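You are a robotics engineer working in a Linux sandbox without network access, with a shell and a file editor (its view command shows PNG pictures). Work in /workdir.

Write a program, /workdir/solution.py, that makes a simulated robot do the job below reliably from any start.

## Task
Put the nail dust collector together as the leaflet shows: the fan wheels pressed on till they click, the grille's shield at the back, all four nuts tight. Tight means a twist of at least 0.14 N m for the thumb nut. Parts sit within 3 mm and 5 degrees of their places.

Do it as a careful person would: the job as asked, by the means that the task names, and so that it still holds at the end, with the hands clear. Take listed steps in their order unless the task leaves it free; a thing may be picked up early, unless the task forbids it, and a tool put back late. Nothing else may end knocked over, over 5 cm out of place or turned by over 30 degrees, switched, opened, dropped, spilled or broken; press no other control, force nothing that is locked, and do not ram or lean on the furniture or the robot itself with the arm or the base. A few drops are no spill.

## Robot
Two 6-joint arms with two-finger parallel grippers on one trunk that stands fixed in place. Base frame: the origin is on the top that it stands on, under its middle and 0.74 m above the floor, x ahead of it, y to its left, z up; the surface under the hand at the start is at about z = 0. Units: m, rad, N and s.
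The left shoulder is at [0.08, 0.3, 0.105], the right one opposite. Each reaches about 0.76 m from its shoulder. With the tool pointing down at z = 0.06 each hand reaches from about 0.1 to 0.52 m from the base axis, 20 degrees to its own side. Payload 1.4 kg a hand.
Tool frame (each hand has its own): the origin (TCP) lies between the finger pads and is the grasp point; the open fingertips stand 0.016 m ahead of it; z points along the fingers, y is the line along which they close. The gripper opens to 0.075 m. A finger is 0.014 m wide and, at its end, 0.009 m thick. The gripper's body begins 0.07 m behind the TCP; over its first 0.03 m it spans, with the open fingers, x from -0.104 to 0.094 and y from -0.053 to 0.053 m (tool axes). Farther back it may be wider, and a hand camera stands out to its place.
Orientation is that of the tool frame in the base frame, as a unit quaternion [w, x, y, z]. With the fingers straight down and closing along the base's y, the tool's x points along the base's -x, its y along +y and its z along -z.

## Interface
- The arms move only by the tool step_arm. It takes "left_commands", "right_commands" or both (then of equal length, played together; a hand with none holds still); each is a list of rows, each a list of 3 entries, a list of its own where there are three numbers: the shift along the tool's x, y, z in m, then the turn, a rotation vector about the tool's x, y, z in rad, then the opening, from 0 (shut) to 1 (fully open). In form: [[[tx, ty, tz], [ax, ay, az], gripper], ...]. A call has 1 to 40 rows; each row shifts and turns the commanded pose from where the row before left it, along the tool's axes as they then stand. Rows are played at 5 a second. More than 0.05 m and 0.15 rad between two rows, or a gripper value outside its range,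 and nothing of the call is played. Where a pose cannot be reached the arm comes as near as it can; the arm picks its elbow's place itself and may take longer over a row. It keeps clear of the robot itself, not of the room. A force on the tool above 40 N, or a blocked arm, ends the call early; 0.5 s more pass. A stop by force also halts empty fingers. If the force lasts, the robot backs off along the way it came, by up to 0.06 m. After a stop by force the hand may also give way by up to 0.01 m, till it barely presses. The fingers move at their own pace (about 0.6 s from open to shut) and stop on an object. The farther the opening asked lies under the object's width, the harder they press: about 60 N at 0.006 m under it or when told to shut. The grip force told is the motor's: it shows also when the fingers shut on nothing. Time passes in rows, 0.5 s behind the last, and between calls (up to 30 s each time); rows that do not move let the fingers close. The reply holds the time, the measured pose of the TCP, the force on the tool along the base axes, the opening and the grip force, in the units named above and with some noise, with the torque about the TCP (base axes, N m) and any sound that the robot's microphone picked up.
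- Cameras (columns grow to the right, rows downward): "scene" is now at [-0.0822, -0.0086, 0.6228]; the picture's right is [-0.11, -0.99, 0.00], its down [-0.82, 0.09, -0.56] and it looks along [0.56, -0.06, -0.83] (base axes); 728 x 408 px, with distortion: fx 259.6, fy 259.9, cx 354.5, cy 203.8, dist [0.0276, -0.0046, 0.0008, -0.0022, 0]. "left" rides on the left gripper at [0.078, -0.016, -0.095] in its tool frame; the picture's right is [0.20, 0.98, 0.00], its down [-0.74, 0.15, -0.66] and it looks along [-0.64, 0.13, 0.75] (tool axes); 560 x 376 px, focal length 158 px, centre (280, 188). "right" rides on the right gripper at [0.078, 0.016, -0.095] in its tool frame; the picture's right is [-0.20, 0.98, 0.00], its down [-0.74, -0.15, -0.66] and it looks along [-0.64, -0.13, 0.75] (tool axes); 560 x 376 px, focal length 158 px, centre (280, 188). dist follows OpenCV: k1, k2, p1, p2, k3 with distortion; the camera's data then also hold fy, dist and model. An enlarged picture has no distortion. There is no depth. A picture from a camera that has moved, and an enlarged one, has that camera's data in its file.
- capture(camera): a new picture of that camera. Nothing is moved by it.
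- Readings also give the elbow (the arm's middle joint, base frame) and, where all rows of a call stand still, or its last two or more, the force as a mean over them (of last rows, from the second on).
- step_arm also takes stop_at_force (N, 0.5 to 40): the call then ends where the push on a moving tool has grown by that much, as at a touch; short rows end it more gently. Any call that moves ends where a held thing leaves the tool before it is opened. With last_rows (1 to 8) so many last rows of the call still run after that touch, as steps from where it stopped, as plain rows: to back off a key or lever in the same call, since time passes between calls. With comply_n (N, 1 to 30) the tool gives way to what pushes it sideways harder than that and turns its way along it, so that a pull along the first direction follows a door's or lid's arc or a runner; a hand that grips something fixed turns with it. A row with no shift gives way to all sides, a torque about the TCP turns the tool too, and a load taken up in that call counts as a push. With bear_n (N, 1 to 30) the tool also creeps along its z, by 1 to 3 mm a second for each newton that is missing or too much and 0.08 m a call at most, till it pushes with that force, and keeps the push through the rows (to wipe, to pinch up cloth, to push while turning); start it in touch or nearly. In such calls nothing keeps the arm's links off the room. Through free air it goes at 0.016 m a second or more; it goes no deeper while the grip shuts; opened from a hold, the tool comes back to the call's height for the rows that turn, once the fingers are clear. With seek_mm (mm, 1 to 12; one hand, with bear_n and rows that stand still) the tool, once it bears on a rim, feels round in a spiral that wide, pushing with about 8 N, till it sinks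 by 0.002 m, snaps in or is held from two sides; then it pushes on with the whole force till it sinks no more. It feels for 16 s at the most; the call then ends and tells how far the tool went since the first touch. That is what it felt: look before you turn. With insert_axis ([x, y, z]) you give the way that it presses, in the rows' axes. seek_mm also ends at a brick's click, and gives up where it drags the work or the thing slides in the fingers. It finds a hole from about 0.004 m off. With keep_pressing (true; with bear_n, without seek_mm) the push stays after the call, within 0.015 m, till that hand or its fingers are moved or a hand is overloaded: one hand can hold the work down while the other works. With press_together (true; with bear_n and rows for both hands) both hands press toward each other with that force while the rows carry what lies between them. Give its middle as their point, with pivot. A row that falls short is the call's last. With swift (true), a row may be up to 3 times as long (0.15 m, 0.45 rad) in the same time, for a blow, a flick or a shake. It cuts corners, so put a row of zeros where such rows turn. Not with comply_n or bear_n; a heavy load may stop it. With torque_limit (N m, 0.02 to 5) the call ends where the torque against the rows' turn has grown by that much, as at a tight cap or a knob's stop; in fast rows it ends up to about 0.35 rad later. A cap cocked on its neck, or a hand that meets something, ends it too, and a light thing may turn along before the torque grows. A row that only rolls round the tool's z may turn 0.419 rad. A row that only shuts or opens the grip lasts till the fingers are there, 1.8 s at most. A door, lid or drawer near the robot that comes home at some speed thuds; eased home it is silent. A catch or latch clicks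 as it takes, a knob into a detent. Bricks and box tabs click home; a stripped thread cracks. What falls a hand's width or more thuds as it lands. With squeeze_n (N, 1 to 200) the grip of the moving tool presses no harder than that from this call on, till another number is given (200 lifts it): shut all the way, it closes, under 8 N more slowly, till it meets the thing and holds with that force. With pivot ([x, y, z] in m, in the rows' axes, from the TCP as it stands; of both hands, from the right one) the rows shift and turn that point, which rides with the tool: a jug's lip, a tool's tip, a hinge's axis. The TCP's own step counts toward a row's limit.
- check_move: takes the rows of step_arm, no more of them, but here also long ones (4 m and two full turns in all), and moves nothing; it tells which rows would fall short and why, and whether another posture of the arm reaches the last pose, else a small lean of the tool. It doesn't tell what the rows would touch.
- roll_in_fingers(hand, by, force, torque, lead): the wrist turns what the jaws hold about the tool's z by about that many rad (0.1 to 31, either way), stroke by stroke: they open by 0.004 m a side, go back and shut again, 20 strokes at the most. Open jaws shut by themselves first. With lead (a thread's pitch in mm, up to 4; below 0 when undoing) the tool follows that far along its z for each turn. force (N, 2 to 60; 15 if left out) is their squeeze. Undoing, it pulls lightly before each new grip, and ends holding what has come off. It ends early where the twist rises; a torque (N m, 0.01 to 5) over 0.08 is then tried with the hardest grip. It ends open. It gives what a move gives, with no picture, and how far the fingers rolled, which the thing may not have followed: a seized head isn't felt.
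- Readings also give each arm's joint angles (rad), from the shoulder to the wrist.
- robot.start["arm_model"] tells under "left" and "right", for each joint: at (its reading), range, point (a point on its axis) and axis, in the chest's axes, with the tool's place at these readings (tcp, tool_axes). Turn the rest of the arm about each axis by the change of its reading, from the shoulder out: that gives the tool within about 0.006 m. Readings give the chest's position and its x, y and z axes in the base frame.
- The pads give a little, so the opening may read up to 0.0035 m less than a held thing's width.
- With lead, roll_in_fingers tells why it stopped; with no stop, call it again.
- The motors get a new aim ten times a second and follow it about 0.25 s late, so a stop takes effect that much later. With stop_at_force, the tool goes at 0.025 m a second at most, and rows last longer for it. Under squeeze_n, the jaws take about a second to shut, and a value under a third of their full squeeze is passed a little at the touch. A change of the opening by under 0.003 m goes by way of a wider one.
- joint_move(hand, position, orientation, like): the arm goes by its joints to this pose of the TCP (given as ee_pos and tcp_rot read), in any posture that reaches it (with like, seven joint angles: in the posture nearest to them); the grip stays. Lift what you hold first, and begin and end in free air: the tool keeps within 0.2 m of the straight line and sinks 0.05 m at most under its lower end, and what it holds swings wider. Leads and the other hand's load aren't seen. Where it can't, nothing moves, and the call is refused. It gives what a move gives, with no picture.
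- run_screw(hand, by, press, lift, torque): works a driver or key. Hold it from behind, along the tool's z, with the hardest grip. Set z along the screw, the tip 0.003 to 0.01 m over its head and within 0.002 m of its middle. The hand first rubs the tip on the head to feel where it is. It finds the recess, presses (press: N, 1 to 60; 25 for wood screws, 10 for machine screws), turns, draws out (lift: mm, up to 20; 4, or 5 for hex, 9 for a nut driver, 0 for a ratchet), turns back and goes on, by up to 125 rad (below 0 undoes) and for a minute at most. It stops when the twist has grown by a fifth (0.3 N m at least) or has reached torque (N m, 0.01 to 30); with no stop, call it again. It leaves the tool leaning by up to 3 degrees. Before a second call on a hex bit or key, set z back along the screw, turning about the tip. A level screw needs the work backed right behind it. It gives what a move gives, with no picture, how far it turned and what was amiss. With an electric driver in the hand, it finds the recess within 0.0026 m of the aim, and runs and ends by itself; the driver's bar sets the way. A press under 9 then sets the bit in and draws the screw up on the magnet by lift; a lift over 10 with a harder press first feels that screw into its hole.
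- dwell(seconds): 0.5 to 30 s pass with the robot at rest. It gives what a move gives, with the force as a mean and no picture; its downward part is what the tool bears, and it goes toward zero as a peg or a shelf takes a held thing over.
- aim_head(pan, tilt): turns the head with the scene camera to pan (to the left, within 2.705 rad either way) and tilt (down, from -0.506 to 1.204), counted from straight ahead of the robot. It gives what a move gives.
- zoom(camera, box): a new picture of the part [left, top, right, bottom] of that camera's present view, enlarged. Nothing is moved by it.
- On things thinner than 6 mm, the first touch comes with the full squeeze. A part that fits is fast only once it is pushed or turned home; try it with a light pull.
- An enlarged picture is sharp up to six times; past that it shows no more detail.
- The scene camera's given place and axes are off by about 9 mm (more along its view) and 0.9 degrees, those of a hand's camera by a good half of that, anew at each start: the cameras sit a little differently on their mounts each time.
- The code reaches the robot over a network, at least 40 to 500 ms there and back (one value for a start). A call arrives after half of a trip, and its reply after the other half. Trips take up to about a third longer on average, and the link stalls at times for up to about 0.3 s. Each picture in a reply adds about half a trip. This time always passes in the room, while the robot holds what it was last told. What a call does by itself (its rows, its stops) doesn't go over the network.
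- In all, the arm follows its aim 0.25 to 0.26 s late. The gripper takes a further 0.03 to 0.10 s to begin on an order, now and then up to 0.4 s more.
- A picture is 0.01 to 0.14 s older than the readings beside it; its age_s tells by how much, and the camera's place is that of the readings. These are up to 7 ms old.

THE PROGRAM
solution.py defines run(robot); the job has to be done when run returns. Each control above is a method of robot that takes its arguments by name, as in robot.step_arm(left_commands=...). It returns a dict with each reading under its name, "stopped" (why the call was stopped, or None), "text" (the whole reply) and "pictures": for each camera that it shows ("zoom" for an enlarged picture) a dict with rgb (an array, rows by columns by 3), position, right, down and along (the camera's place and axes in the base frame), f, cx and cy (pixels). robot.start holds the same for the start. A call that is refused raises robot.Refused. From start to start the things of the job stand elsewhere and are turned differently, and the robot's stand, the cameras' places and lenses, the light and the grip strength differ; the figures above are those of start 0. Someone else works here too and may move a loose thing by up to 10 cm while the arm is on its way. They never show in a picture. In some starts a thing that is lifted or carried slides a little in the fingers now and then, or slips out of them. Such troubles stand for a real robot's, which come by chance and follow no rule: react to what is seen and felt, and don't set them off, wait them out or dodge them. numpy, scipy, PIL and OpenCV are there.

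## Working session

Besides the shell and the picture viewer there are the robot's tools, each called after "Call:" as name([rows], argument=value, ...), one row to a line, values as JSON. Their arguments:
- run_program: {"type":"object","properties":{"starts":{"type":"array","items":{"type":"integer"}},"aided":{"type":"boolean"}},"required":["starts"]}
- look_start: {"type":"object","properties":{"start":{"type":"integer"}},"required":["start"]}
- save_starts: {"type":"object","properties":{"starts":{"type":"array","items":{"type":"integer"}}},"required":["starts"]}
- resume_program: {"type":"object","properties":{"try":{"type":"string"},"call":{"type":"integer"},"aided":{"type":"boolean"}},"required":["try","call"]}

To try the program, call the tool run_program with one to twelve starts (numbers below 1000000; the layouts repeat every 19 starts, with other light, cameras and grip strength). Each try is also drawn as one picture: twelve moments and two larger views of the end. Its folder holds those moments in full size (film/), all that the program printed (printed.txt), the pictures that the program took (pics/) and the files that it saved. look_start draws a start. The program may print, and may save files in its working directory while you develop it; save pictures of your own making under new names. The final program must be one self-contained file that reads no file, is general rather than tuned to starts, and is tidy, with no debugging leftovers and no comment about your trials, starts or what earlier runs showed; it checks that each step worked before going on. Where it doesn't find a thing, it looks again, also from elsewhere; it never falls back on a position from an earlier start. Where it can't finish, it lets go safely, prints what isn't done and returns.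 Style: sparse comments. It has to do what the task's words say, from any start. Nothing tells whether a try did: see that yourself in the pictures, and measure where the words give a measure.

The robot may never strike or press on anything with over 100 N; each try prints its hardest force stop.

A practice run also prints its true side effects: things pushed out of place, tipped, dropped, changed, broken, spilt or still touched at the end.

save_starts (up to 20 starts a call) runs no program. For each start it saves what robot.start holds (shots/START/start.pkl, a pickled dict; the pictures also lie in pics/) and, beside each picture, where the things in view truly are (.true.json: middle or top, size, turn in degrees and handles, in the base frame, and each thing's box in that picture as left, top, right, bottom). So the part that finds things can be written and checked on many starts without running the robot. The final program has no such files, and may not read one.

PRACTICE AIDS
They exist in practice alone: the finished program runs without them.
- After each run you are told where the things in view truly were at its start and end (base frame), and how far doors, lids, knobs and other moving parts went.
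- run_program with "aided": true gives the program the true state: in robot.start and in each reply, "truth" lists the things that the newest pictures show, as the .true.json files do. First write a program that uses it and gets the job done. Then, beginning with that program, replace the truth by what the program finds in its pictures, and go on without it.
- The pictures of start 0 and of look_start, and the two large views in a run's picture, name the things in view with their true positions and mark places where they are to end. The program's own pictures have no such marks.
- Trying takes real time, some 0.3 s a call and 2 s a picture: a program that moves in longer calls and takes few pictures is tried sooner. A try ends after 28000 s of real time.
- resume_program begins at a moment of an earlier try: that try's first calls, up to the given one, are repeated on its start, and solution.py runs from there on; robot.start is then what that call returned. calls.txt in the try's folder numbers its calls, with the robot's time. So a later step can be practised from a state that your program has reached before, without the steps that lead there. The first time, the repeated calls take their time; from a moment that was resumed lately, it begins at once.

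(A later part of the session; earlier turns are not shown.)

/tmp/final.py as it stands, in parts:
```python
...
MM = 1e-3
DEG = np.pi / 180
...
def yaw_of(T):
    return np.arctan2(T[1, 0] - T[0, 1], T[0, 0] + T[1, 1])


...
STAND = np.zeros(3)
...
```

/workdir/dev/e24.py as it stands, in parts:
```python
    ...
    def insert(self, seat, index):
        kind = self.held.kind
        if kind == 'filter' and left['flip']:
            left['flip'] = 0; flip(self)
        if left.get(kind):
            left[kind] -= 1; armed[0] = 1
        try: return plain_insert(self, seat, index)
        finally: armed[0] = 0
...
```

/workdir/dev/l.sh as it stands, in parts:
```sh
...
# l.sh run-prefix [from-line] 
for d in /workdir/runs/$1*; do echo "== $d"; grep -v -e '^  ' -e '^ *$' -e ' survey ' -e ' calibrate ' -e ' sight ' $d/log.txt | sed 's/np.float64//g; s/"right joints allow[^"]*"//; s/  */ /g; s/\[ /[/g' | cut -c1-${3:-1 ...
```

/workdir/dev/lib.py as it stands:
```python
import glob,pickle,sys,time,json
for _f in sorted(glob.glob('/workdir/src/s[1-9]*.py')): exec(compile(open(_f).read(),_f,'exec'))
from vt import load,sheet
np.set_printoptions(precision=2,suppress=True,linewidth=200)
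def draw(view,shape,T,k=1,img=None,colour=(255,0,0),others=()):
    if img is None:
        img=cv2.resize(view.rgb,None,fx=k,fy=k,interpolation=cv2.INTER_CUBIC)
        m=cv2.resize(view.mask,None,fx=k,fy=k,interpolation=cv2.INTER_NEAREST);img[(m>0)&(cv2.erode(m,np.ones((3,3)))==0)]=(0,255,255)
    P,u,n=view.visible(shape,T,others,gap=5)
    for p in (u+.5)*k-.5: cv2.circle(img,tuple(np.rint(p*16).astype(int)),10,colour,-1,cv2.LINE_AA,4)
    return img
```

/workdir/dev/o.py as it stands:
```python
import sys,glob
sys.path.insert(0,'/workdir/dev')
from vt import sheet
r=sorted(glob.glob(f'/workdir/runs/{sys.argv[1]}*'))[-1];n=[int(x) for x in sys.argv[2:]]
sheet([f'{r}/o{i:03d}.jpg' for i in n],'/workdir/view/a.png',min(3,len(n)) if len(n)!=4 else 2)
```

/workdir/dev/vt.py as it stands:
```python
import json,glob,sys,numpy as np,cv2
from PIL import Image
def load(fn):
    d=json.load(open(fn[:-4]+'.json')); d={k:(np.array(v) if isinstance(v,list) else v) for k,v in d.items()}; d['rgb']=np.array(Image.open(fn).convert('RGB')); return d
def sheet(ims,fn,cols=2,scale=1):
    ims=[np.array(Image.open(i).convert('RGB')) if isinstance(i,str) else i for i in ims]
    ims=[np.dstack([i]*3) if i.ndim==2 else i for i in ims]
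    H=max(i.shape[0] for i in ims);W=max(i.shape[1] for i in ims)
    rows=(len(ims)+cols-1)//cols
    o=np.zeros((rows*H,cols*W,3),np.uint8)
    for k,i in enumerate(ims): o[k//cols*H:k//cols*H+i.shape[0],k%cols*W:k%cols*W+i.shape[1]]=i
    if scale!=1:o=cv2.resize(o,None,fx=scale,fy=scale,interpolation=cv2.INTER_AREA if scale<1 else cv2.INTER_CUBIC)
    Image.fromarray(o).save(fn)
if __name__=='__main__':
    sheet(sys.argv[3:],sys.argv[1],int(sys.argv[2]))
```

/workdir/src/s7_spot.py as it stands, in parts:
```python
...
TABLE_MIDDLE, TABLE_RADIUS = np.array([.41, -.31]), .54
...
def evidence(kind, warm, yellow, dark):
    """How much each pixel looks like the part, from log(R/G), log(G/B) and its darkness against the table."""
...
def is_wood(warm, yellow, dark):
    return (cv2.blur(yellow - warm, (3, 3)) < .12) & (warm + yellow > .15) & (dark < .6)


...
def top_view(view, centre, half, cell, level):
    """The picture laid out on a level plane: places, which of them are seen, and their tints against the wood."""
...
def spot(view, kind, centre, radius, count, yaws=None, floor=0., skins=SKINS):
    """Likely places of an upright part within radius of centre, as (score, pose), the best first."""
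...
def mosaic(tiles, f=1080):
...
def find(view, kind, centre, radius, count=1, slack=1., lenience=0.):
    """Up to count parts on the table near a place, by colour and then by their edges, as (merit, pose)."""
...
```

```bash
cd /workdir; python3 dev/o.py 047_start24 45 46 ; cp view/a.png view/b.png; python3 dev/o.py 047_start26 63 64; cp view/a.png view/c.png; python3 dev/o.py 047_start30 28 29; cp view/a.png view/d.png; python3 dev/o.py 047_start21 28 29; python3 - <<'E'
import cv2,numpy as np
cv2.imwrite('/workdir/view/e.png',np.vstack([cv2.resize(cv2.imread(f'/workdir/view/{x}.png'),None,fx=.8,fy=.8) for x in 'bcda']))
E
awk '$1>=130 && $1<=250' runs/047_start30/log.txt | sed 's/np.float64//g; s/  */ /g' | grep -v "sight\|calibrate" | cut -c1-170
```

```text
132 195s measure case 0.65 [ 0.2 -0.6 -0.2 -0.3 -0.2 -0.1] #12
135 200s at grasp case 0.6 [-0.3 -1.6 -1.1 0.3 -0.3 -0.3] [ 0.4 -0.9 0. 0. 0.6 0.5] 
136 201s grip 9.7 50.0 [ 0.5 0. -0.1 -0. -0.3 -0. ] 
139 206s STOPPED step_arm stopped in row 15 (right hand): the held thing left the tool; the commanded pose is now the measured one 
139 206s carried [-317.6 14.1 78.5 -1.5 1.1 67.4] 0.1 
139 206s TROUBLE the case slipped out 
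152 217s measure case 0.36 [19. 37.5 -7.5 0.4 -2.1 6.9] #13
152 217s survey grille [((0.49), 388.0, -446.0)] 
152 217s survey rest [((0.44), 772.0, -438.0)] 
152 217s survey filter [((0.48), 619.0, -459.0), ((0.43), 732.0, -558.0)] 
152 217s survey guard [] 
152 217s survey wheel [((0.63), 149.0, -197.0), ((0.61), 295.0, -278.0)] 
152 217s survey motor [] 
152 217s survey nut [((0.27), 387.0, -232.0), ((0.26), 434.0, -111.0), ((0.21), 449.0, -170.0)] 
152 217s case place 0.33 55 145 [] 1.3 
156 235s measure case 0.64 [ 0.5 -1.2 7. -6.3 -0.3 -0.1] #14
161 244s at grasp case 0.9 [-0.1 0.7 -0.7 -0. -0.3 -0.1] [ 0.3 -0.8 -0. 0.1 0.4 0.5] 
162 245s grip 10.9 50.2 [ 1.1 0. -0.4 -0. -0.2 0. ] 
165 254s carried [ 1.2 -5.3 21.3 -0.9 -0.5 0.1] 9.5 
194 289s measure case 0.73 [ 3.2 -0.1 0.9 -0. -0.1 0.4] #18
194 289s survey grille [((0.5), 387.0, -449.0)] 
194 289s survey rest [((0.43), 764.0, -441.0)] 
194 289s survey filter [((0.43), 618.0, -464.0), ((0.42), 732.0, -564.0)] 
194 289s survey guard [] 
194 289s survey wheel [((0.66), 150.0, -198.0), ((0.63), 295.0, -280.0)] 
194 289s survey motor [((0.22), 378.0, -234.0), ((0.18), 492.0, -175.0)] 
194 289s survey nut [((0.56), 440.0, -222.0), ((0.4), 434.0, -114.0), ((0.35), 449.0, -174.0)] 
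204 299s measure case 0.72 [ 0. 0. 0. -0. 0. -0.] #19
204 299s survey grille [((0.5), 387.0, -449.0)] 
204 299s survey rest [((0.45), 764.0, -442.0)] 
204 299s survey filter [((0.44), 618.0, -464.0), ((0.41), 732.0, -564.0)] 
204 299s survey guard [] 
204 299s survey wheel [((0.64), 150.0, -198.0), ((0.6), 295.0, -280.0)] 
204 299s survey motor [((0.23), 378.0, -234.0), ((0.18), 492.0, -175.0)] 
204 299s survey nut [((0.54), 440.0, -222.0), ((0.4), 434.0, -114.0), ((0.33), 449.0, -174.0)] 
208 313s search guard [ 174.6 -335.5] [] [(0.2, 179.0, -185.0, 41.0), (0.19, 323.0, -421.0, 28.0)] #20
212 319s search guard [404.6 -29.2] [] [(0.41, 266.0, -64.0, 76.0), (0.26, 321.0, -62.0, 76.0)] #21
216 324s search guard [ 54.2 -100.1] [] [(0.26, 321.0, -62.0, 76.0), (0.18, -15.0, 72.0, -0.0)] #22
220 328s search guard [190.4 35.5] [] [(0.55, 249.0, -62.0, 78.0), (0.38, 216.0, -14.0, 65.0)] #23
224 332s search guard [ 323.3 -156.2] [] [(0.33, 318.0, -75.0, 65.0), (0.3, 273.0, -113.0, 64.0)] #24
228 337s search guard [ 336.3 -416.8] [] [(0.41, 375.0, -435.0, 2.0), (0.2, 432.0, -486.0, 3.0)] #25
232 341s search guard [ 560. -300.] [] [(0.2, 432.0, -486.0, 3.0), (0.17, 662.0, -408.0, 35.0)] #26
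236 345s search guard [ 623.6 -505.7] [] [(0.41, 649.0, -490.0, 20.0), (0.34, 762.0, -671.0, -1.0)] #27
240 352s search guard [254.6 -30.2] [] [(0.42, 246.0, -62.0, 78.0), (0.35, 220.0, -4.0, 64.0)] #28
248 358s examine guard 0.55 [249. -62.4 77.6] [237.5 -54.3 41.8] 1 #29
248 358s examine guard 0.55 [249. -62.4 77.6] [237.5 -54.3 41.8] 1 #30Traceback (most recent call last):
  File "<stdin>", line 2, in <module>
    return _nx.concatenate(arrs, 0, dtype=dtype, casting=casting)
           ~~~~~~~~~~~~~~~^^^^^^^^^^^^^^^^^^^^^^^^^^^^^^^^^^^^^^^
ValueError: all the input array dimensions except for the concatenation axis must match exactly, but along dimension 1, the array at index 0 has size 2246 and the array at index 2 has size 896
```

View /workdir/view/e.png

```text
The path /workdir/view/e.png does not exist. Please provide a valid path.
```

```bash
cd /workdir; python3 - <<'E'
import cv2,numpy as np
rows=[('24',46,47),('26',64,65),('30',29,30),('21',29,30)]
ims=[np.hstack([cv2.imread(f'/workdir/runs/047_start{r}/o{k:03d}.jpg') for k in ks]) for r,*ks in rows]
cv2.imwrite('/workdir/view/e.png',cv2.resize(np.vstack(ims),None,fx=.8,fy=.8,interpolation=cv2.INTER_AREA))
a=cv2.imread('/workdir/runs/047_start30/o019.jpg');print(a.shape)
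b=cv2.imread('/workdir/runs/047_start30/o027.jpg')
a=a[:450,450:1250];cv2.imwrite('/workdir/view/b.png',np.hstack([a,np.vstack([b,np.zeros((74,560,3),np.uint8)])]))
E
grep "survey guard" runs/047_start30/log.txt | sed 's/np.float64//g'; grep -h "survey guard" runs/04[2-7]*/log.txt | sed 's/np.float64//g' | awk '{print $5}' | sort | uniq -c
```

```text
(1166, 1404, 3)
9 7s survey guard [] 
44 63s survey guard [] 
128 179s survey guard [] 
152 217s survey guard [] 
194 289s survey guard [] 
204 299s survey guard [] 
278 406s survey guard [] 
      1 [((0.37),
      1 [((0.39),
      1 [((0.41),
      8 [((0.42),
      6 [((0.43),
      9 [((0.44),
     13 [((0.45),
     33 [((0.46),
     20 [((0.47),
     17 [((0.48),
     17 [((0.49),
     22 [((0.5),
      6 [((0.51),
     15 [((0.52),
     11 [((0.53),
     11 [((0.54),
     35 [((0.55),
     19 [((0.56),
     29 [((0.57),
     17 [((0.58),
     28 [((0.59),
     20 [((0.6),
     19 [((0.61),
     24 [((0.62),
     19 [((0.63),
     17 [((0.64),
      7 [((0.65),
     15 [((0.66),
     12 [((0.67),
     28 [((0.68),
     11 [((0.69),
     10 [((0.7),
     13 [((0.71),
     11 [((0.72),
      7 [((0.73),
      7 [((0.74),
      1 [((0.76),
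     21 []
```

View /workdir/view/e.png

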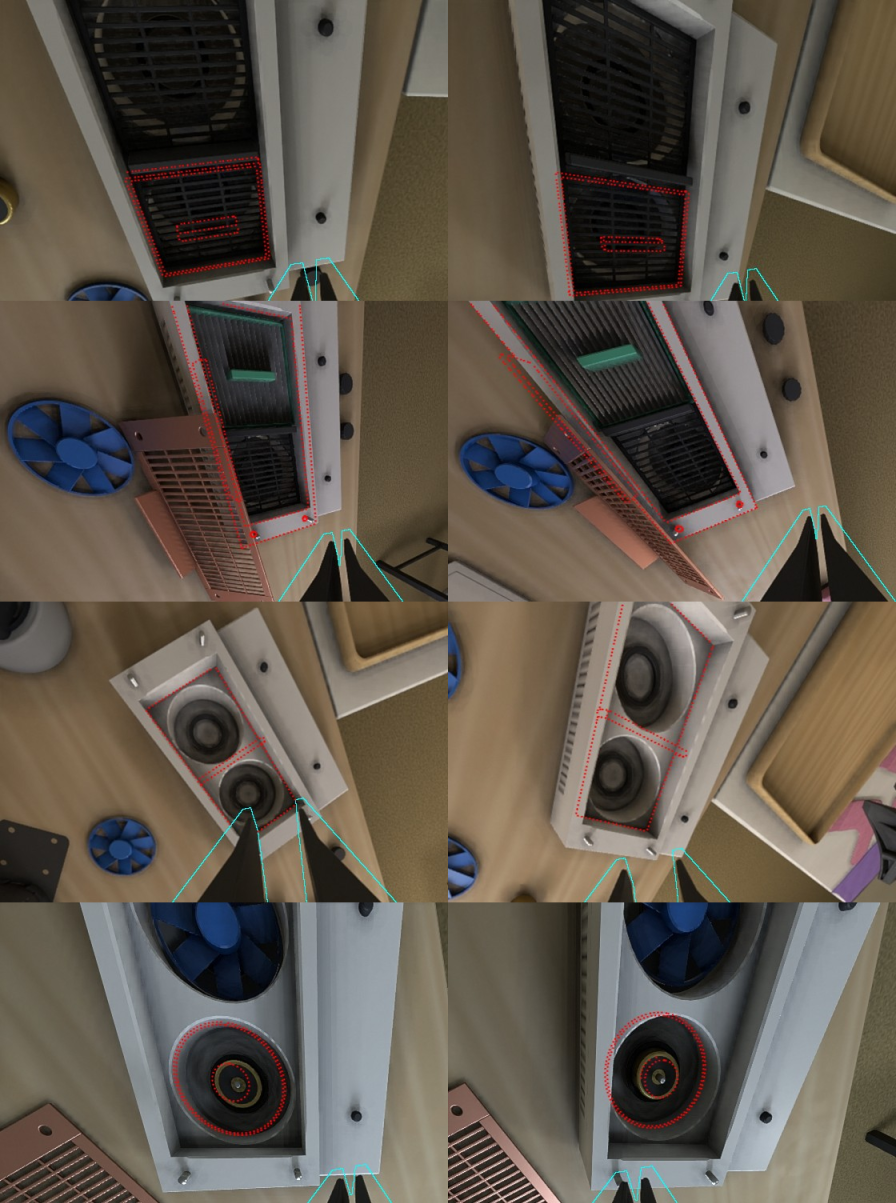

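View /workdir/view/b.png

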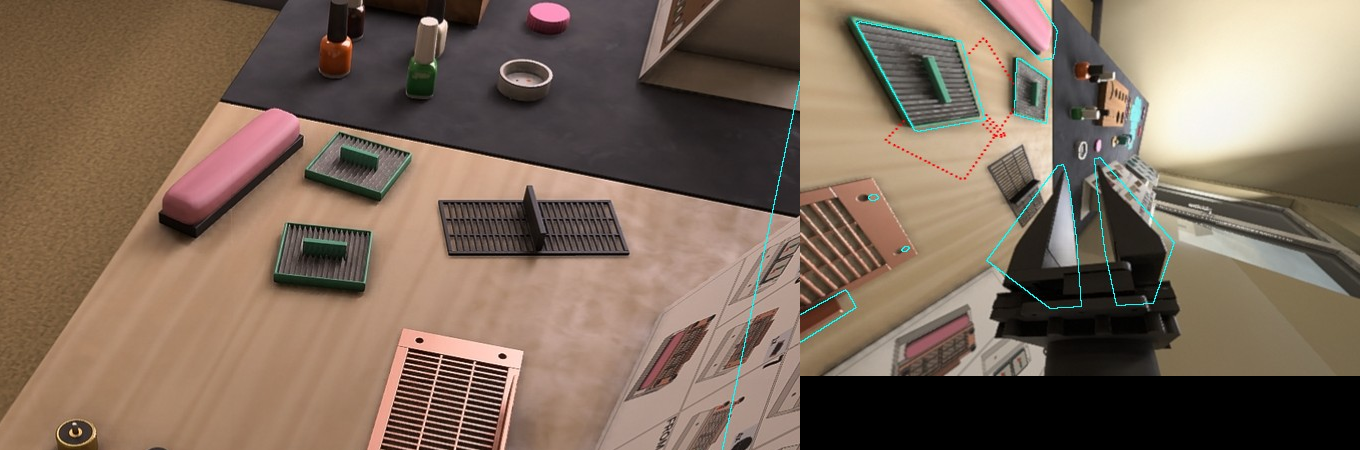

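```bash
cd /workdir; grep -c "survey guard \[\]" runs/04[2-7]*/log.txt | grep -v ":0"; grep -ln "mosaic" dev/*.py; cat > dev/sw.py <<'E'
import os,sys; os.chdir('/workdir'); sys.path.insert(0,'dev')
from st import *
def survey_view(run,k):
    log,views=pickle.load(open(run+'/log.pkl','rb'));_,n,T,f,c,seen,gap,mount=[v for v in views if v[0]==k][0]
    calls=[l[0] for l in log if l[1] in('zoom','capture')];fns=sorted(glob.glob(run+'/pics/*.png'),key=lambda x:int(x.split('/')[-1].split('_')[0]))[-len(calls):]
    i=max(i for i,c in enumerate(calls) if c<=n)
    v=mosaic([load(fn) for fn in fns[i-5:i+1]]);v.T=T
    return v
if __name__=='__main__':
    v=survey_view('keep/047_start30',19);STAND[:]=0
    print([(round(s,2),(T[:2,3]/MM).round().tolist(),round(yaw_of(T)/DEG)) for s,T in spot(v,'guard',TABLE_MIDDLE,TABLE_RADIUS,6)])
    xy,known,*t=top_view(v,(.58,-.6),80,.003,.002)
    E=evidence('guard',*t);W=is_wood(*t)
    cv2.imwrite('view/a.png',cv2.resize(np.hstack([E*255,W*255.,np.clip(t[0]*400+128,0,255),np.clip(t[1]*400+128,0,255),np.clip(t[2]*128+128,0,255)]).astype(np.uint8),None,fx=2,fy=2))
    print([(round(m,2),T[:2,3]) for m,T in find(v,'guard',np.array([.58,-.66]),.1,lenience=.9)])
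E
python3 dev/sw.py
```

```text
runs/043_start73/log.txt:5
runs/043_start77/log.txt:1
runs/043_start79/log.txt:7
runs/047_start27/log.txt:1
runs/047_start30/log.txt:7
dev/sv.py
dev/t29.py
dev/t5.py
[(0.81, [577.0, -663.0], 65), (0.77, [385.0, -449.0], 140), (0.55, [62.0, -290.0], 95), (0.46, [874.0, -579.0], 45), (0.4, [269.0, -58.0], 145), (0.38, [99.0, -539.0], 165)]
[(np.float64(0.61), array([ 0.58, -0.67]))]
```

View /workdir/view/a.png

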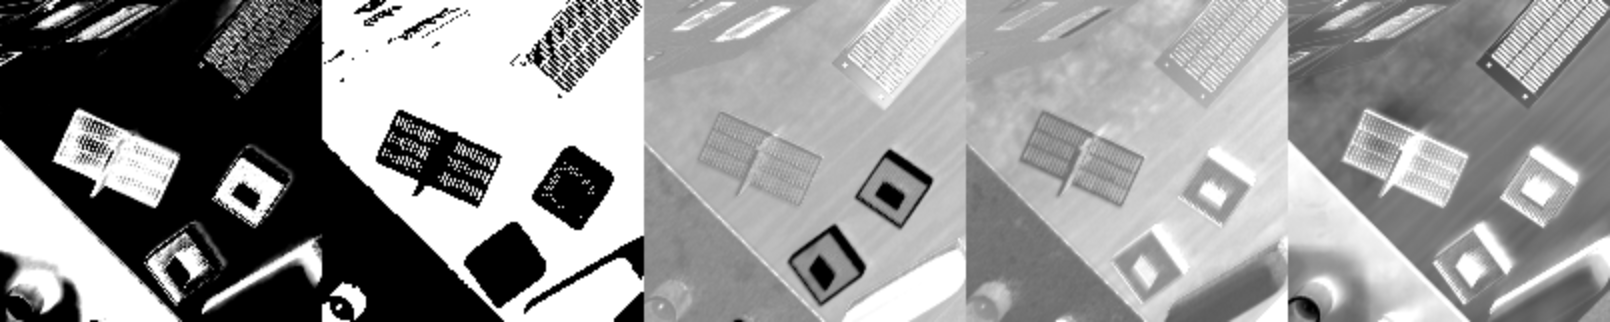

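```bash
cd /workdir; ls; wc -l src/*; ls keep; cat dev/sw.py; cat dev/u21.py
```

```text
__pycache__
bak
dev
keep
log.txt
pics
runs
shots
solution.py
src
start0
view
   210 src/s1_geom.py
   186 src/s2_shapes.py
   128 src/s3_view.py
   190 src/s4_arm.py
   133 src/s5_world.py
    99 src/s6_calib.py
   274 src/s7_spot.py
   269 src/s8_plan.py
   554 src/s9_job.py
   423 src/t1_fit.py
  2466 total
042_start58
042_start59
042_start62
042_start64
042_start65
042_start66
042_start67
042_start68
042_start69
042_start70
042_start71
042_start72
044_start45
044_start46
044_start47
044_start48
044_start49
044_start50
044_start51
044_start52
044_start53
044_start54
044_start55
044_start56
045_start57
045_start81
045_start84
045_start86
045_start87
045_start89
045_start90
045_start91
045_start92
045_start93
045_start94
045_start98
046_start100
046_start102
046_start103
046_start104
046_start105
046_start111
046_start112
046_start113
046_start114
046_start117
046_start118
046_start120
047_start20
047_start21
047_start24
047_start26
047_start27
047_start28
047_start29
047_start30
047_start31
047_start32
047_start33
047_start34
import os,sys; os.chdir('/workdir'); sys.path.insert(0,'dev')
from st import *
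def survey_view(run,k):
    log,views=pickle.load(open(run+'/log.pkl','rb'));_,n,T,f,c,seen,gap,mount=[v for v in views if v[0]==k][0]
    calls=[l[0] for l in log if l[1] in('zoom','capture')];fns=sorted(glob.glob(run+'/pics/*.png'),key=lambda x:int(x.split('/')[-1].split('_')[0]))[-len(calls):]
    i=max(i for i,c in enumerate(calls) if c<=n)
    v=mosaic([load(fn) for fn in fns[i-5:i+1]]);v.T=T
    return v
if __name__=='__main__':
    v=survey_view('keep/047_start30',19);STAND[:]=0
    print([(round(s,2),(T[:2,3]/MM).round().tolist(),round(yaw_of(T)/DEG)) for s,T in spot(v,'guard',TABLE_MIDDLE,TABLE_RADIUS,6)])
    xy,known,*t=top_view(v,(.58,-.6),80,.003,.002)
    E=evidence('guard',*t);W=is_wood(*t)
    cv2.imwrite('view/a.png',cv2.resize(np.hstack([E*255,W*255.,np.clip(t[0]*400+128,0,255),np.clip(t[1]*400+128,0,255),np.clip(t[2]*128+128,0,255)]).astype(np.uint8),None,fx=2,fy=2))
    print([(round(m,2),T[:2,3]) for m,T in find(v,'guard',np.array([.58,-.66]),.1,lenience=.9)])
import os,sys; os.chdir('/workdir'); sys.path.insert(0,'dev')
from dry import *
run='keep/046_start105'
ground=Relief([])
for ks,near in (((105,106),(390.2,-241.1,16.5)),((117,118),(349.6,-263.2,16.5))):
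    sights=[(replay(run,k,b)[0],[]) for k,b in zip(ks,(1,0))]
    t=time.time();T,q=find_fallen(sights,'filter',pose(np.array(near)*MM),ground,[]);print(round(q,2),T[:3,3]/MM,lean_of(T)/DEG,T[:3,:3].round(2).tolist(),time.time()-t)
    ims=[]
    for v,_ in sights:
        im=v.rgb.copy()
        for p in v.visible(SHAPES['filter'],inv(v.T)@T,(),5)[1]: cv2.circle(im,tuple(np.rint(p).astype(int)),1,(255,0,0),-1)
        ims.append(im)
    cv2.imwrite(f'view/f{ks[0]}.png',np.hstack(ims)[...,::-1])
cv2.imwrite('view/a.png',np.vstack([cv2.imread(f'view/f{k}.png') for k in (105,117)]))
for k in (104,112):
    v=replay(run,k)[0]
    print([(round(s,2),(T[:2,3]/MM).round().tolist()) for s,T in spot_fallen(v,'filter',np.array([.34,-.15]),.17,2,.03)])
```

```bash
cd /workdir; cat src/s7_spot.py
```

```text
# ---------------------------------------------------------------- spotting parts by colour and silhouette

SKINS = dict(SHAPES, filter=Shape(*[(x, 0, 3, 84, 8.8) for x in (-38, 38)], *[(0, y, 79, 3, 8.8) for y in (-40.5, 40.5)],
                                  (0, 0, 6.2, 40.3, 20.3)),
             rest=Shape((0, 0, 194, 47, 11), (0, 0, 186, 42, 31)))
TABLE_MIDDLE, TABLE_RADIUS = np.array([.41, -.31]), .54
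ONE_WAY = 'case', 'closed', 'grille'
WOOD = np.array([.15, .21])
MERIT = dict(case=.24, closed=.2, grille=.33, rest=.2, guard=.34, filter=.14, wheel=.2, motor=.14, nut=.14)


def ramp(x, low, high):
    return np.clip((x - low) / (high - low), 0, 1)


def disc(radius):
    return cv2.getStructuringElement(cv2.MORPH_ELLIPSE, (2 * int(radius) + 1,) * 2)


def evidence(kind, warm, yellow, dark):
    """How much each pixel looks like the part, from log(R/G), log(G/B) and its darkness against the table."""
    gold = ramp(yellow - warm, .2, .4) * ramp(warm, 0, .1)
    black = ramp(dark, .2, .65) * ramp(-yellow, -.3, -.15) * ramp(warm, -.35, -.2)
    grey = ramp(-yellow - warm, -.3, -.16) * ramp(warm, -.25, -.15) * ramp(yellow, -.2, -.1)
    return {
        'case': lambda: grey,
        'closed': lambda: np.maximum(grey, evidence('grille', warm, yellow, dark)),
        'motor': lambda: np.maximum(gold, black),
        'gold': lambda: gold,
        'wheel': lambda: ramp(-warm - yellow, .1, .5) * ramp(-yellow, .05, .25),
        'guard': lambda: np.maximum(ramp(dark, .15, .6) * ramp(-yellow, -.35, -.15) * ramp(warm, -.2, -.1),
                                    grey * ramp(dark, 0, .2)),
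        'filter': lambda: ramp(-warm, .08, .28) * ramp(yellow, -.2, 0),
        'grille': lambda: ramp(warm - .35 * yellow, .14, .25) * ramp(yellow, -.05, .07),
        'nut': lambda: black,
        'rest': lambda: np.maximum(ramp(warm - yellow, .15, .35) * ramp(-yellow, -.12, -.02), .6 * black),
    }[kind]().astype(np.float32)


def is_wood(warm, yellow, dark):
    return (cv2.blur(yellow - warm, (3, 3)) < .12) & (warm + yellow > .15) & (dark < .6)


def hulls(shape, T):
    circle = np.linspace(0, 2 * np.pi, 20, endpoint=False)
    for p in shape.prisms:
        rim = (np.c_[np.cos(circle), np.sin(circle)] * p[2] if len(p) == 4
               else np.array([[1, 1], [1, -1], [-1, -1], [-1, 1]]) * p[2:4]) / 2 + p[:2]
        yield move(T, np.vstack([np.c_[rim, np.full(len(rim), z)] for z in (0, p[-1])]))


def top_view(view, centre, half, cell, level):
    """The picture laid out on a level plane: places, which of them are seen, and their tints against the wood."""
    xy = np.asarray(centre) + cell * np.stack(np.mgrid[-half:half + 1, -half:half + 1], -1)
    X = move(inv(view.T), np.dstack([xy, np.full(xy.shape[:2], level)]))
    u = view.project(X)
    known = view.shows(u, 0) & (X[..., 2] > .02)
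    warm, yellow, light = np.moveaxis(view.sample(view.tints, u), 2, 0)
    wood = known & (np.abs(yellow - warm - .05) < .1) & (np.abs(warm - WOOD[0]) < .13)
    if wood.sum() < 100:
        return xy, known, warm, yellow, np.percentile(view.tints[..., 2], 70) - light
    size = 2 * int(.06 / cell) + 1
    share = cv2.blur(wood.astype(np.float32), (size, size))
    local = (cv2.blur(light * wood, (size, size)) + .03 * np.median(light[wood])) / (share + .03)
    return xy, known, warm + WOOD[0] - np.median(warm[wood]), yellow + WOOD[1] - np.median(yellow[wood]), local - light


def spot(view, kind, centre, radius, count, yaws=None, floor=0., skins=SKINS):
    """Likely places of an upright part within radius of centre, as (score, pose), the best first."""
    shape, eye = skins[kind], view.T[:3, 3]
    cell = np.clip(shape.half.max() / 30, .0015, .005)
    level = floor + shape.prisms[0][-1] * .6
    pad = int((np.hypot(*shape.half) + shape.top + .012) / cell)
    xy, known, *tints = top_view(view, centre, int(radius / cell) + pad, cell, level)
    E = evidence(kind, *tints)
    if kind in ('guard', 'grille', 'wheel', 'closed'):
        E = cv2.morphologyEx(E * known, cv2.MORPH_CLOSE, disc({'wheel': 3, 'guard': 2}.get(kind, 1)))
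    if floor and kind == 'nut':
        E = cv2.morphologyEx(E, cv2.MORPH_OPEN, disc(2))
    E = (E * known).astype(np.float32)
    if yaws is None:
        yaws = [0] if shape.round else np.arange(0, 360 if kind in ONE_WAY else 180, 5) * DEG
    scores = []
    for yaw in yaws:
        inside = np.zeros((2 * pad + 1,) * 2, np.uint8)
        for P in hulls(shape, flat(*centre, yaw, floor)):
            cast = eye[:2] + (P[:, :2] - eye[:2]) * (eye[2] - level) / np.maximum(eye[2] - P[:, 2:], .01)
            corners = ((cast - centre) / cell + pad)[:, ::-1] * 16
            cv2.fillConvexPoly(inside, cv2.convexHull(corners.astype(np.int32)), 1, shift=4)
        around = cv2.dilate(inside, disc(4)) - inside
        template = inside / inside.sum() - around / max(around.sum(), 1) * (2 if kind in ('nut', 'motor') else 1)
        scores.append(cv2.matchTemplate(E, template.astype(np.float32), cv2.TM_CCORR))
    best, turn = np.max(scores, 0), np.argmax(scores, 0)
    xy = xy[pad:-pad, pad:-pad]
    best[np.linalg.norm(xy - centre, axis=2) > radius] = 0
    if not floor:
        wood, seen = (cv2.blur(m.astype(np.float32), (2 * pad + 1,) * 2) for m in (known & is_wood(*tints), known))
        best *= ramp(wood / (seen + 1e-3), .05, .25)[pad:-pad, pad:-pad]
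    if kind in ('motor', 'nut'):
        gold = cv2.blur(evidence('gold', *tints) * known, (19, 19))[pad:-pad, pad:-pad]
        best *= ramp(gold, .01, .08) if kind == 'motor' else ramp(-gold, -.15, -.05)
    found = []
    while len(found) < count and best.max() > .15:
        i = np.unravel_index(best.argmax(), best.shape)
        found.append((float(best[i]), flat(*xy[i], yaws[turn[i]], floor)))
        best[np.linalg.norm(xy - xy[i], axis=2) < 1.6 * shape.half.min()] = 0
    return found


def mosaic(tiles, f=1080):
    size = (np.array([1.3, 1.08]) * f).astype(int)
    rgb = np.zeros((size[1], size[0], 3), np.uint8)
    for tile in tiles:
        k = f / tile['f']
        shift = size / 2 - .5 - k * (np.array([tile['cx'], tile['cy']]) - .5)
        cv2.warpAffine(tile['rgb'], np.c_[k * np.eye(2), shift], size.tolist(), rgb, borderMode=cv2.BORDER_TRANSPARENT)
    return View(dict(tiles[0], rgb=rgb, f=f, cx=size[0] / 2, cy=size[1] / 2))


def cover_robot(view, q):
    joints, ball = chain(q)[1], unit(np.random.default_rng(0).normal(size=(60, 3)))
    links = (([*FOOT, 0], joints[1], .04), (joints[1], joints[2], .045), (joints[2], joints[3], .055),
             ([0, 0, 0], [-.06, 0, .3], .058))
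    plate = [(FOOT[0] + x, FOOT[1] + y, 0) for x in (-.042, .042) for y in (-.105, .105)]
    for points in [np.vstack([a + ball * radius, b + ball * radius]) for a, b, radius in links] + [plate]:
        X = move(inv(view.T), points)
        if np.sum(X[:, 2] > .02) > 2:
            view.cover(X[X[:, 2] > .02])


def turned_guesses(view, kind, T):
    """A tall part's silhouette may merge with its neighbours, so other turns follow the likeliest one."""
    for turn in (0, 90, 30, -30, 60, -60):
        for flip in (0, 180) if kind in ONE_WAY else (0,):
            yaws = yaw_of(T) + (turn + flip + np.arange(-14, 15, 2)) * DEG
            found = spot(view, kind, T[:2, 3], .08, 1, yaws)
            yield found[0][1] if found else T


def find(view, kind, centre, radius, count=1, slack=1., lenience=0.):
    """Up to count parts on the table near a place, by colour and then by their edges, as (merit, pose)."""
    shape, camera, found = SHAPES[kind], inv(view.T), []
    spread = np.r_[.008, .008, np.array([.002, .004, .004]) * slack, .001 if shape.round else .06]
    candidates = spot(view, kind, centre, radius, count + 3)
    for score, T in candidates:
        if score < .65 * candidates[:count][-1][0]:
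            break
        span = np.clip(shape.half.max() / 4, .008, .03) * view.f / (camera @ T)[2, 3]
        fits = []
        for guess in turned_guesses(view, kind, T) if shape.top > .025 and not shape.round else [T]:
            fits.append(locate(view, shape, camera @ guess, spread, span, rounds=1 - shape.round))
            T, quality, _ = max(fits, key=lambda fit: fit[1])
            if quality > .55 and (kind not in ONE_WAY or len(fits) % 2 == 0) or score < candidates[0][0] and len(fits) > 1:
                break
        if .25 < quality < .6 and not shape.round:
            again = locate(view, shape, camera @ levelled(view.T @ T), spread, span)
            T, quality = again[:2] if again[1] > quality else (T, quality)
        found.append((score * quality, view.T @ T))
    best = []
    for merit, T in sorted(found, key=lambda f: -f[0]):
        if merit > MERIT[kind] * (1 - lenience) and all(apart(T, other) > 1.6 * shape.half.min() for _, other in best):
            best.append((merit, T))
    return best[:count]


def resting(shape, T, eye, ground):
    """T slid along the line of sight until the part touches what lies under it."""
    slides = np.outer(np.arange(-.1, .12, MM), unit(move(T, shape.top / 2 * UP) - eye))
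    return pose(slides[np.argmax(ground.clearance(move(T, shape.skin) + slides[:, None]) < 0)]) @ T


def spot_fallen(view, kind, centre, radius, count, floor):
    """From below, a filter is green all over."""
    found = [spot(view, kind, centre, radius, count, None, floor, skins) for skins in [SKINS, SHAPES][:1 + (kind == 'filter')]]
    return sum(found, [])


def tumbles(kind):
    """The ways in which a fallen part may be turned about its middle."""
    shape, turns = SHAPES[kind], []
    leans = np.arange(9) * np.pi / 8 if kind in TUMBLERS else np.arange(4) * min(.011 / shape.half.min(), .25)
    for lean in leans:
        count = max(int(14 * np.sin(lean)), 8) if 0 < lean < 3 else 1
        turns += [rot(lean * rot([0, 0, way])[0]) for way in np.arange(count) * 2 * np.pi / count]
    if kind in PLATES:
        back = rot([np.pi - .25, 0, 0] if kind == 'grille' else [0, np.pi - .27, 0])
        turns += [rot([0, 0, yaw * DEG]) @ back for yaw in range(0, 360, 90 if kind == 'filter' else 180)]
    return [pose(shape.top / 2 * UP, R) @ pose(-shape.top / 2 * UP) for R in turns]


def find_fallen(sights, kind, near, ground, likely):
    """How a fallen part lies and how well that matches, from views paired with what may hide it in them."""
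    shape = FALLEN[kind]

    def match(view, others, T, slack):
        spread = np.array([.004, .004, .004, .12, .12, .001 if shape.round else .08]) * slack
        seen, quality, _ = locate(view, shape, inv(view.T) @ T, spread, 15, others, rounds=0)
        # The longer the edges that a pose explains, the likelier it is.
        length = len(view.visible(shape, seen, others)[0]) * seen[2, 3] / view.f
        return length * (quality - .25) ** (1 if kind in TUMBLERS else 3), quality, view.T @ seen

    guesses = []
    for view, others in sights:
        for _, place in spot_fallen(view, kind, near[:2, 3], .045, 1, max(near[2, 3], MM)):
            fits = [match(view, others, resting(shape, place @ tumble, view.T[:3, 3], ground), 1) for tumble in tumbles(kind)]
            guesses += [T for _, _, T in sorted(fits, key=lambda fit: -fit[0])[:6]]
    best = -np.inf, 0, near
    for T in guesses + [T for T in likely if apart(T, near) < .05]:
        fits = [(0, 0, T)]
        for slack, (view, others) in product((.7, .25), sights):
            fits.append(match(view, others, fits[-1][2], slack))
        score, quality = np.mean([fit[:2] for fit in fits[-len(sights):]], 0)
        best = max(best, (score, quality, fits[-1][2]), key=lambda fit: fit[0])
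    return best[2], best[1]


def find_stud(view, base):
    """Where a stud stands on the grille, from its grey tip against the copper, and how clearly it shows."""
    grid = np.arange(-4, 4, .15) * MM
    shifts = np.stack(np.meshgrid(grid, grid, 0), -1).reshape(-1, 3)
    T, radius = inv(view.T) @ base, 2.3 * MM
    tip = move(T, shifts + .0098 * UP)
    u = view.project(tip)
    ahead = unit(view.project(tip + T[:3, 2] * MM) - u).mean(0)
    angles = np.r_[np.linspace(-1, 1, 13), [-1, 1] * 4] * np.pi / 2
    normal = np.outer(np.cos(angles), ahead) + np.outer(np.sin(angles), ahead[::-1] * [-1, 1])
    outline = normal - np.outer(np.r_[np.zeros(13), np.repeat([.3, .6, .9, 1.2], 2)], ahead)
    size = radius * view.f / tip[:, 2].mean()
    outer, inner = (view.sample(view.tints, u[:, None] + (outline + k * normal) * size)[..., 0] for k in (.2, -.2))
    contrast = np.clip(outer - inner, -.1, .3).mean(1)
    return base @ pose(shifts[contrast.argmax()]), contrast.max()


def find_leaflet(views, facing):
    """The leaning board whose pale outline matches best, among those that face a point."""
    corners = np.array([(-208, -91, 2), (208, -91, 2), (208, 55, 265), (-208, 55, 265), (-208, -91, 2)]) * MM
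    P = np.vstack([np.linspace(a, b, 14)[1:-1] for a, b in zip(corners, corners[1:])])
    sides = unit(np.diff(corners, axis=0))
    along, inward = np.repeat(sides, 12, 0), np.repeat(np.roll(sides, -1, 0), 12, 0)

    def match(view, pale, T, shifts):
        u, ahead, inner, outer = (view.project(move(inv(view.T) @ T, P + step) + shifts @ view.T[:3, :3])
                                  for step in (0, along * MM, inward * .01, inward * -.01))
        inner, outer = view.sample(pale, inner), view.sample(pale, outer)
        edge = view.strength(u, unit(ahead - u)[..., ::-1] * [-1, 1])
        return np.where(view.shows(u), inner * (edge + 1 - outer), .4).mean(1)

    pales = []
    for view in views:
        tint = view.tints[..., :2].sum(2)
        wood = view.project(move(inv(view.T), np.random.default_rng(0).uniform([.05, -.3, 0], [.35, 0, 0], (200, 3))))
        pales.append(ramp(np.median(view.sample(tint, wood[None])) - tint, .08, .2).astype(np.float32))
    centre = polar(.33, -1.05)
    best = 0, flat(*centre, np.arctan2(*(centre - facing)[::-1]) - np.pi / 2)
    for radius, step, turn, fine in ((.16, .008, 45, 3), (.016, .002, 4, .5)):
        T, grid = best[1], np.arange(-radius, radius, step)
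        shifts = np.stack(np.meshgrid(grid, grid, 0), -1).reshape(-1, 1, 3)
        for yaw in np.arange(-turn, turn, fine) * DEG:
            score = sum(match(view, pale, T @ flat(0, 0, yaw), shifts) for view, pale in zip(views, pales))
            if score.max() > best[0]:
                best = score.max(), pose(shifts[score.argmax(), 0]) @ T @ flat(0, 0, yaw)
    return best[1]


def find_table(view, things):
    """The outline of the wooden top, kept a little inside its edges; the robot stands on it too."""
    xy, known, *tints = top_view(view, TABLE_MIDDLE, 130, .005, 0.)
    wood = cv2.morphologyEx((known & is_wood(*tints)).astype(np.uint8), cv2.MORPH_OPEN, disc(4))
    count, labels, sizes, _ = cv2.connectedComponentsWithStats(cv2.erode(wood, disc(2)))
    points = [xy[labels == 1 + sizes[1:, cv2.CC_STAT_AREA].argmax()]] if count > 1 else []
    points += [footprint(t.shape, t.T, -.005) for t in things] + [[FOOT, FOOT * [1, -1], (-.05, -.15)]]
    return cv2.convexHull(np.vstack(points).astype(np.float32))[:, 0]
```

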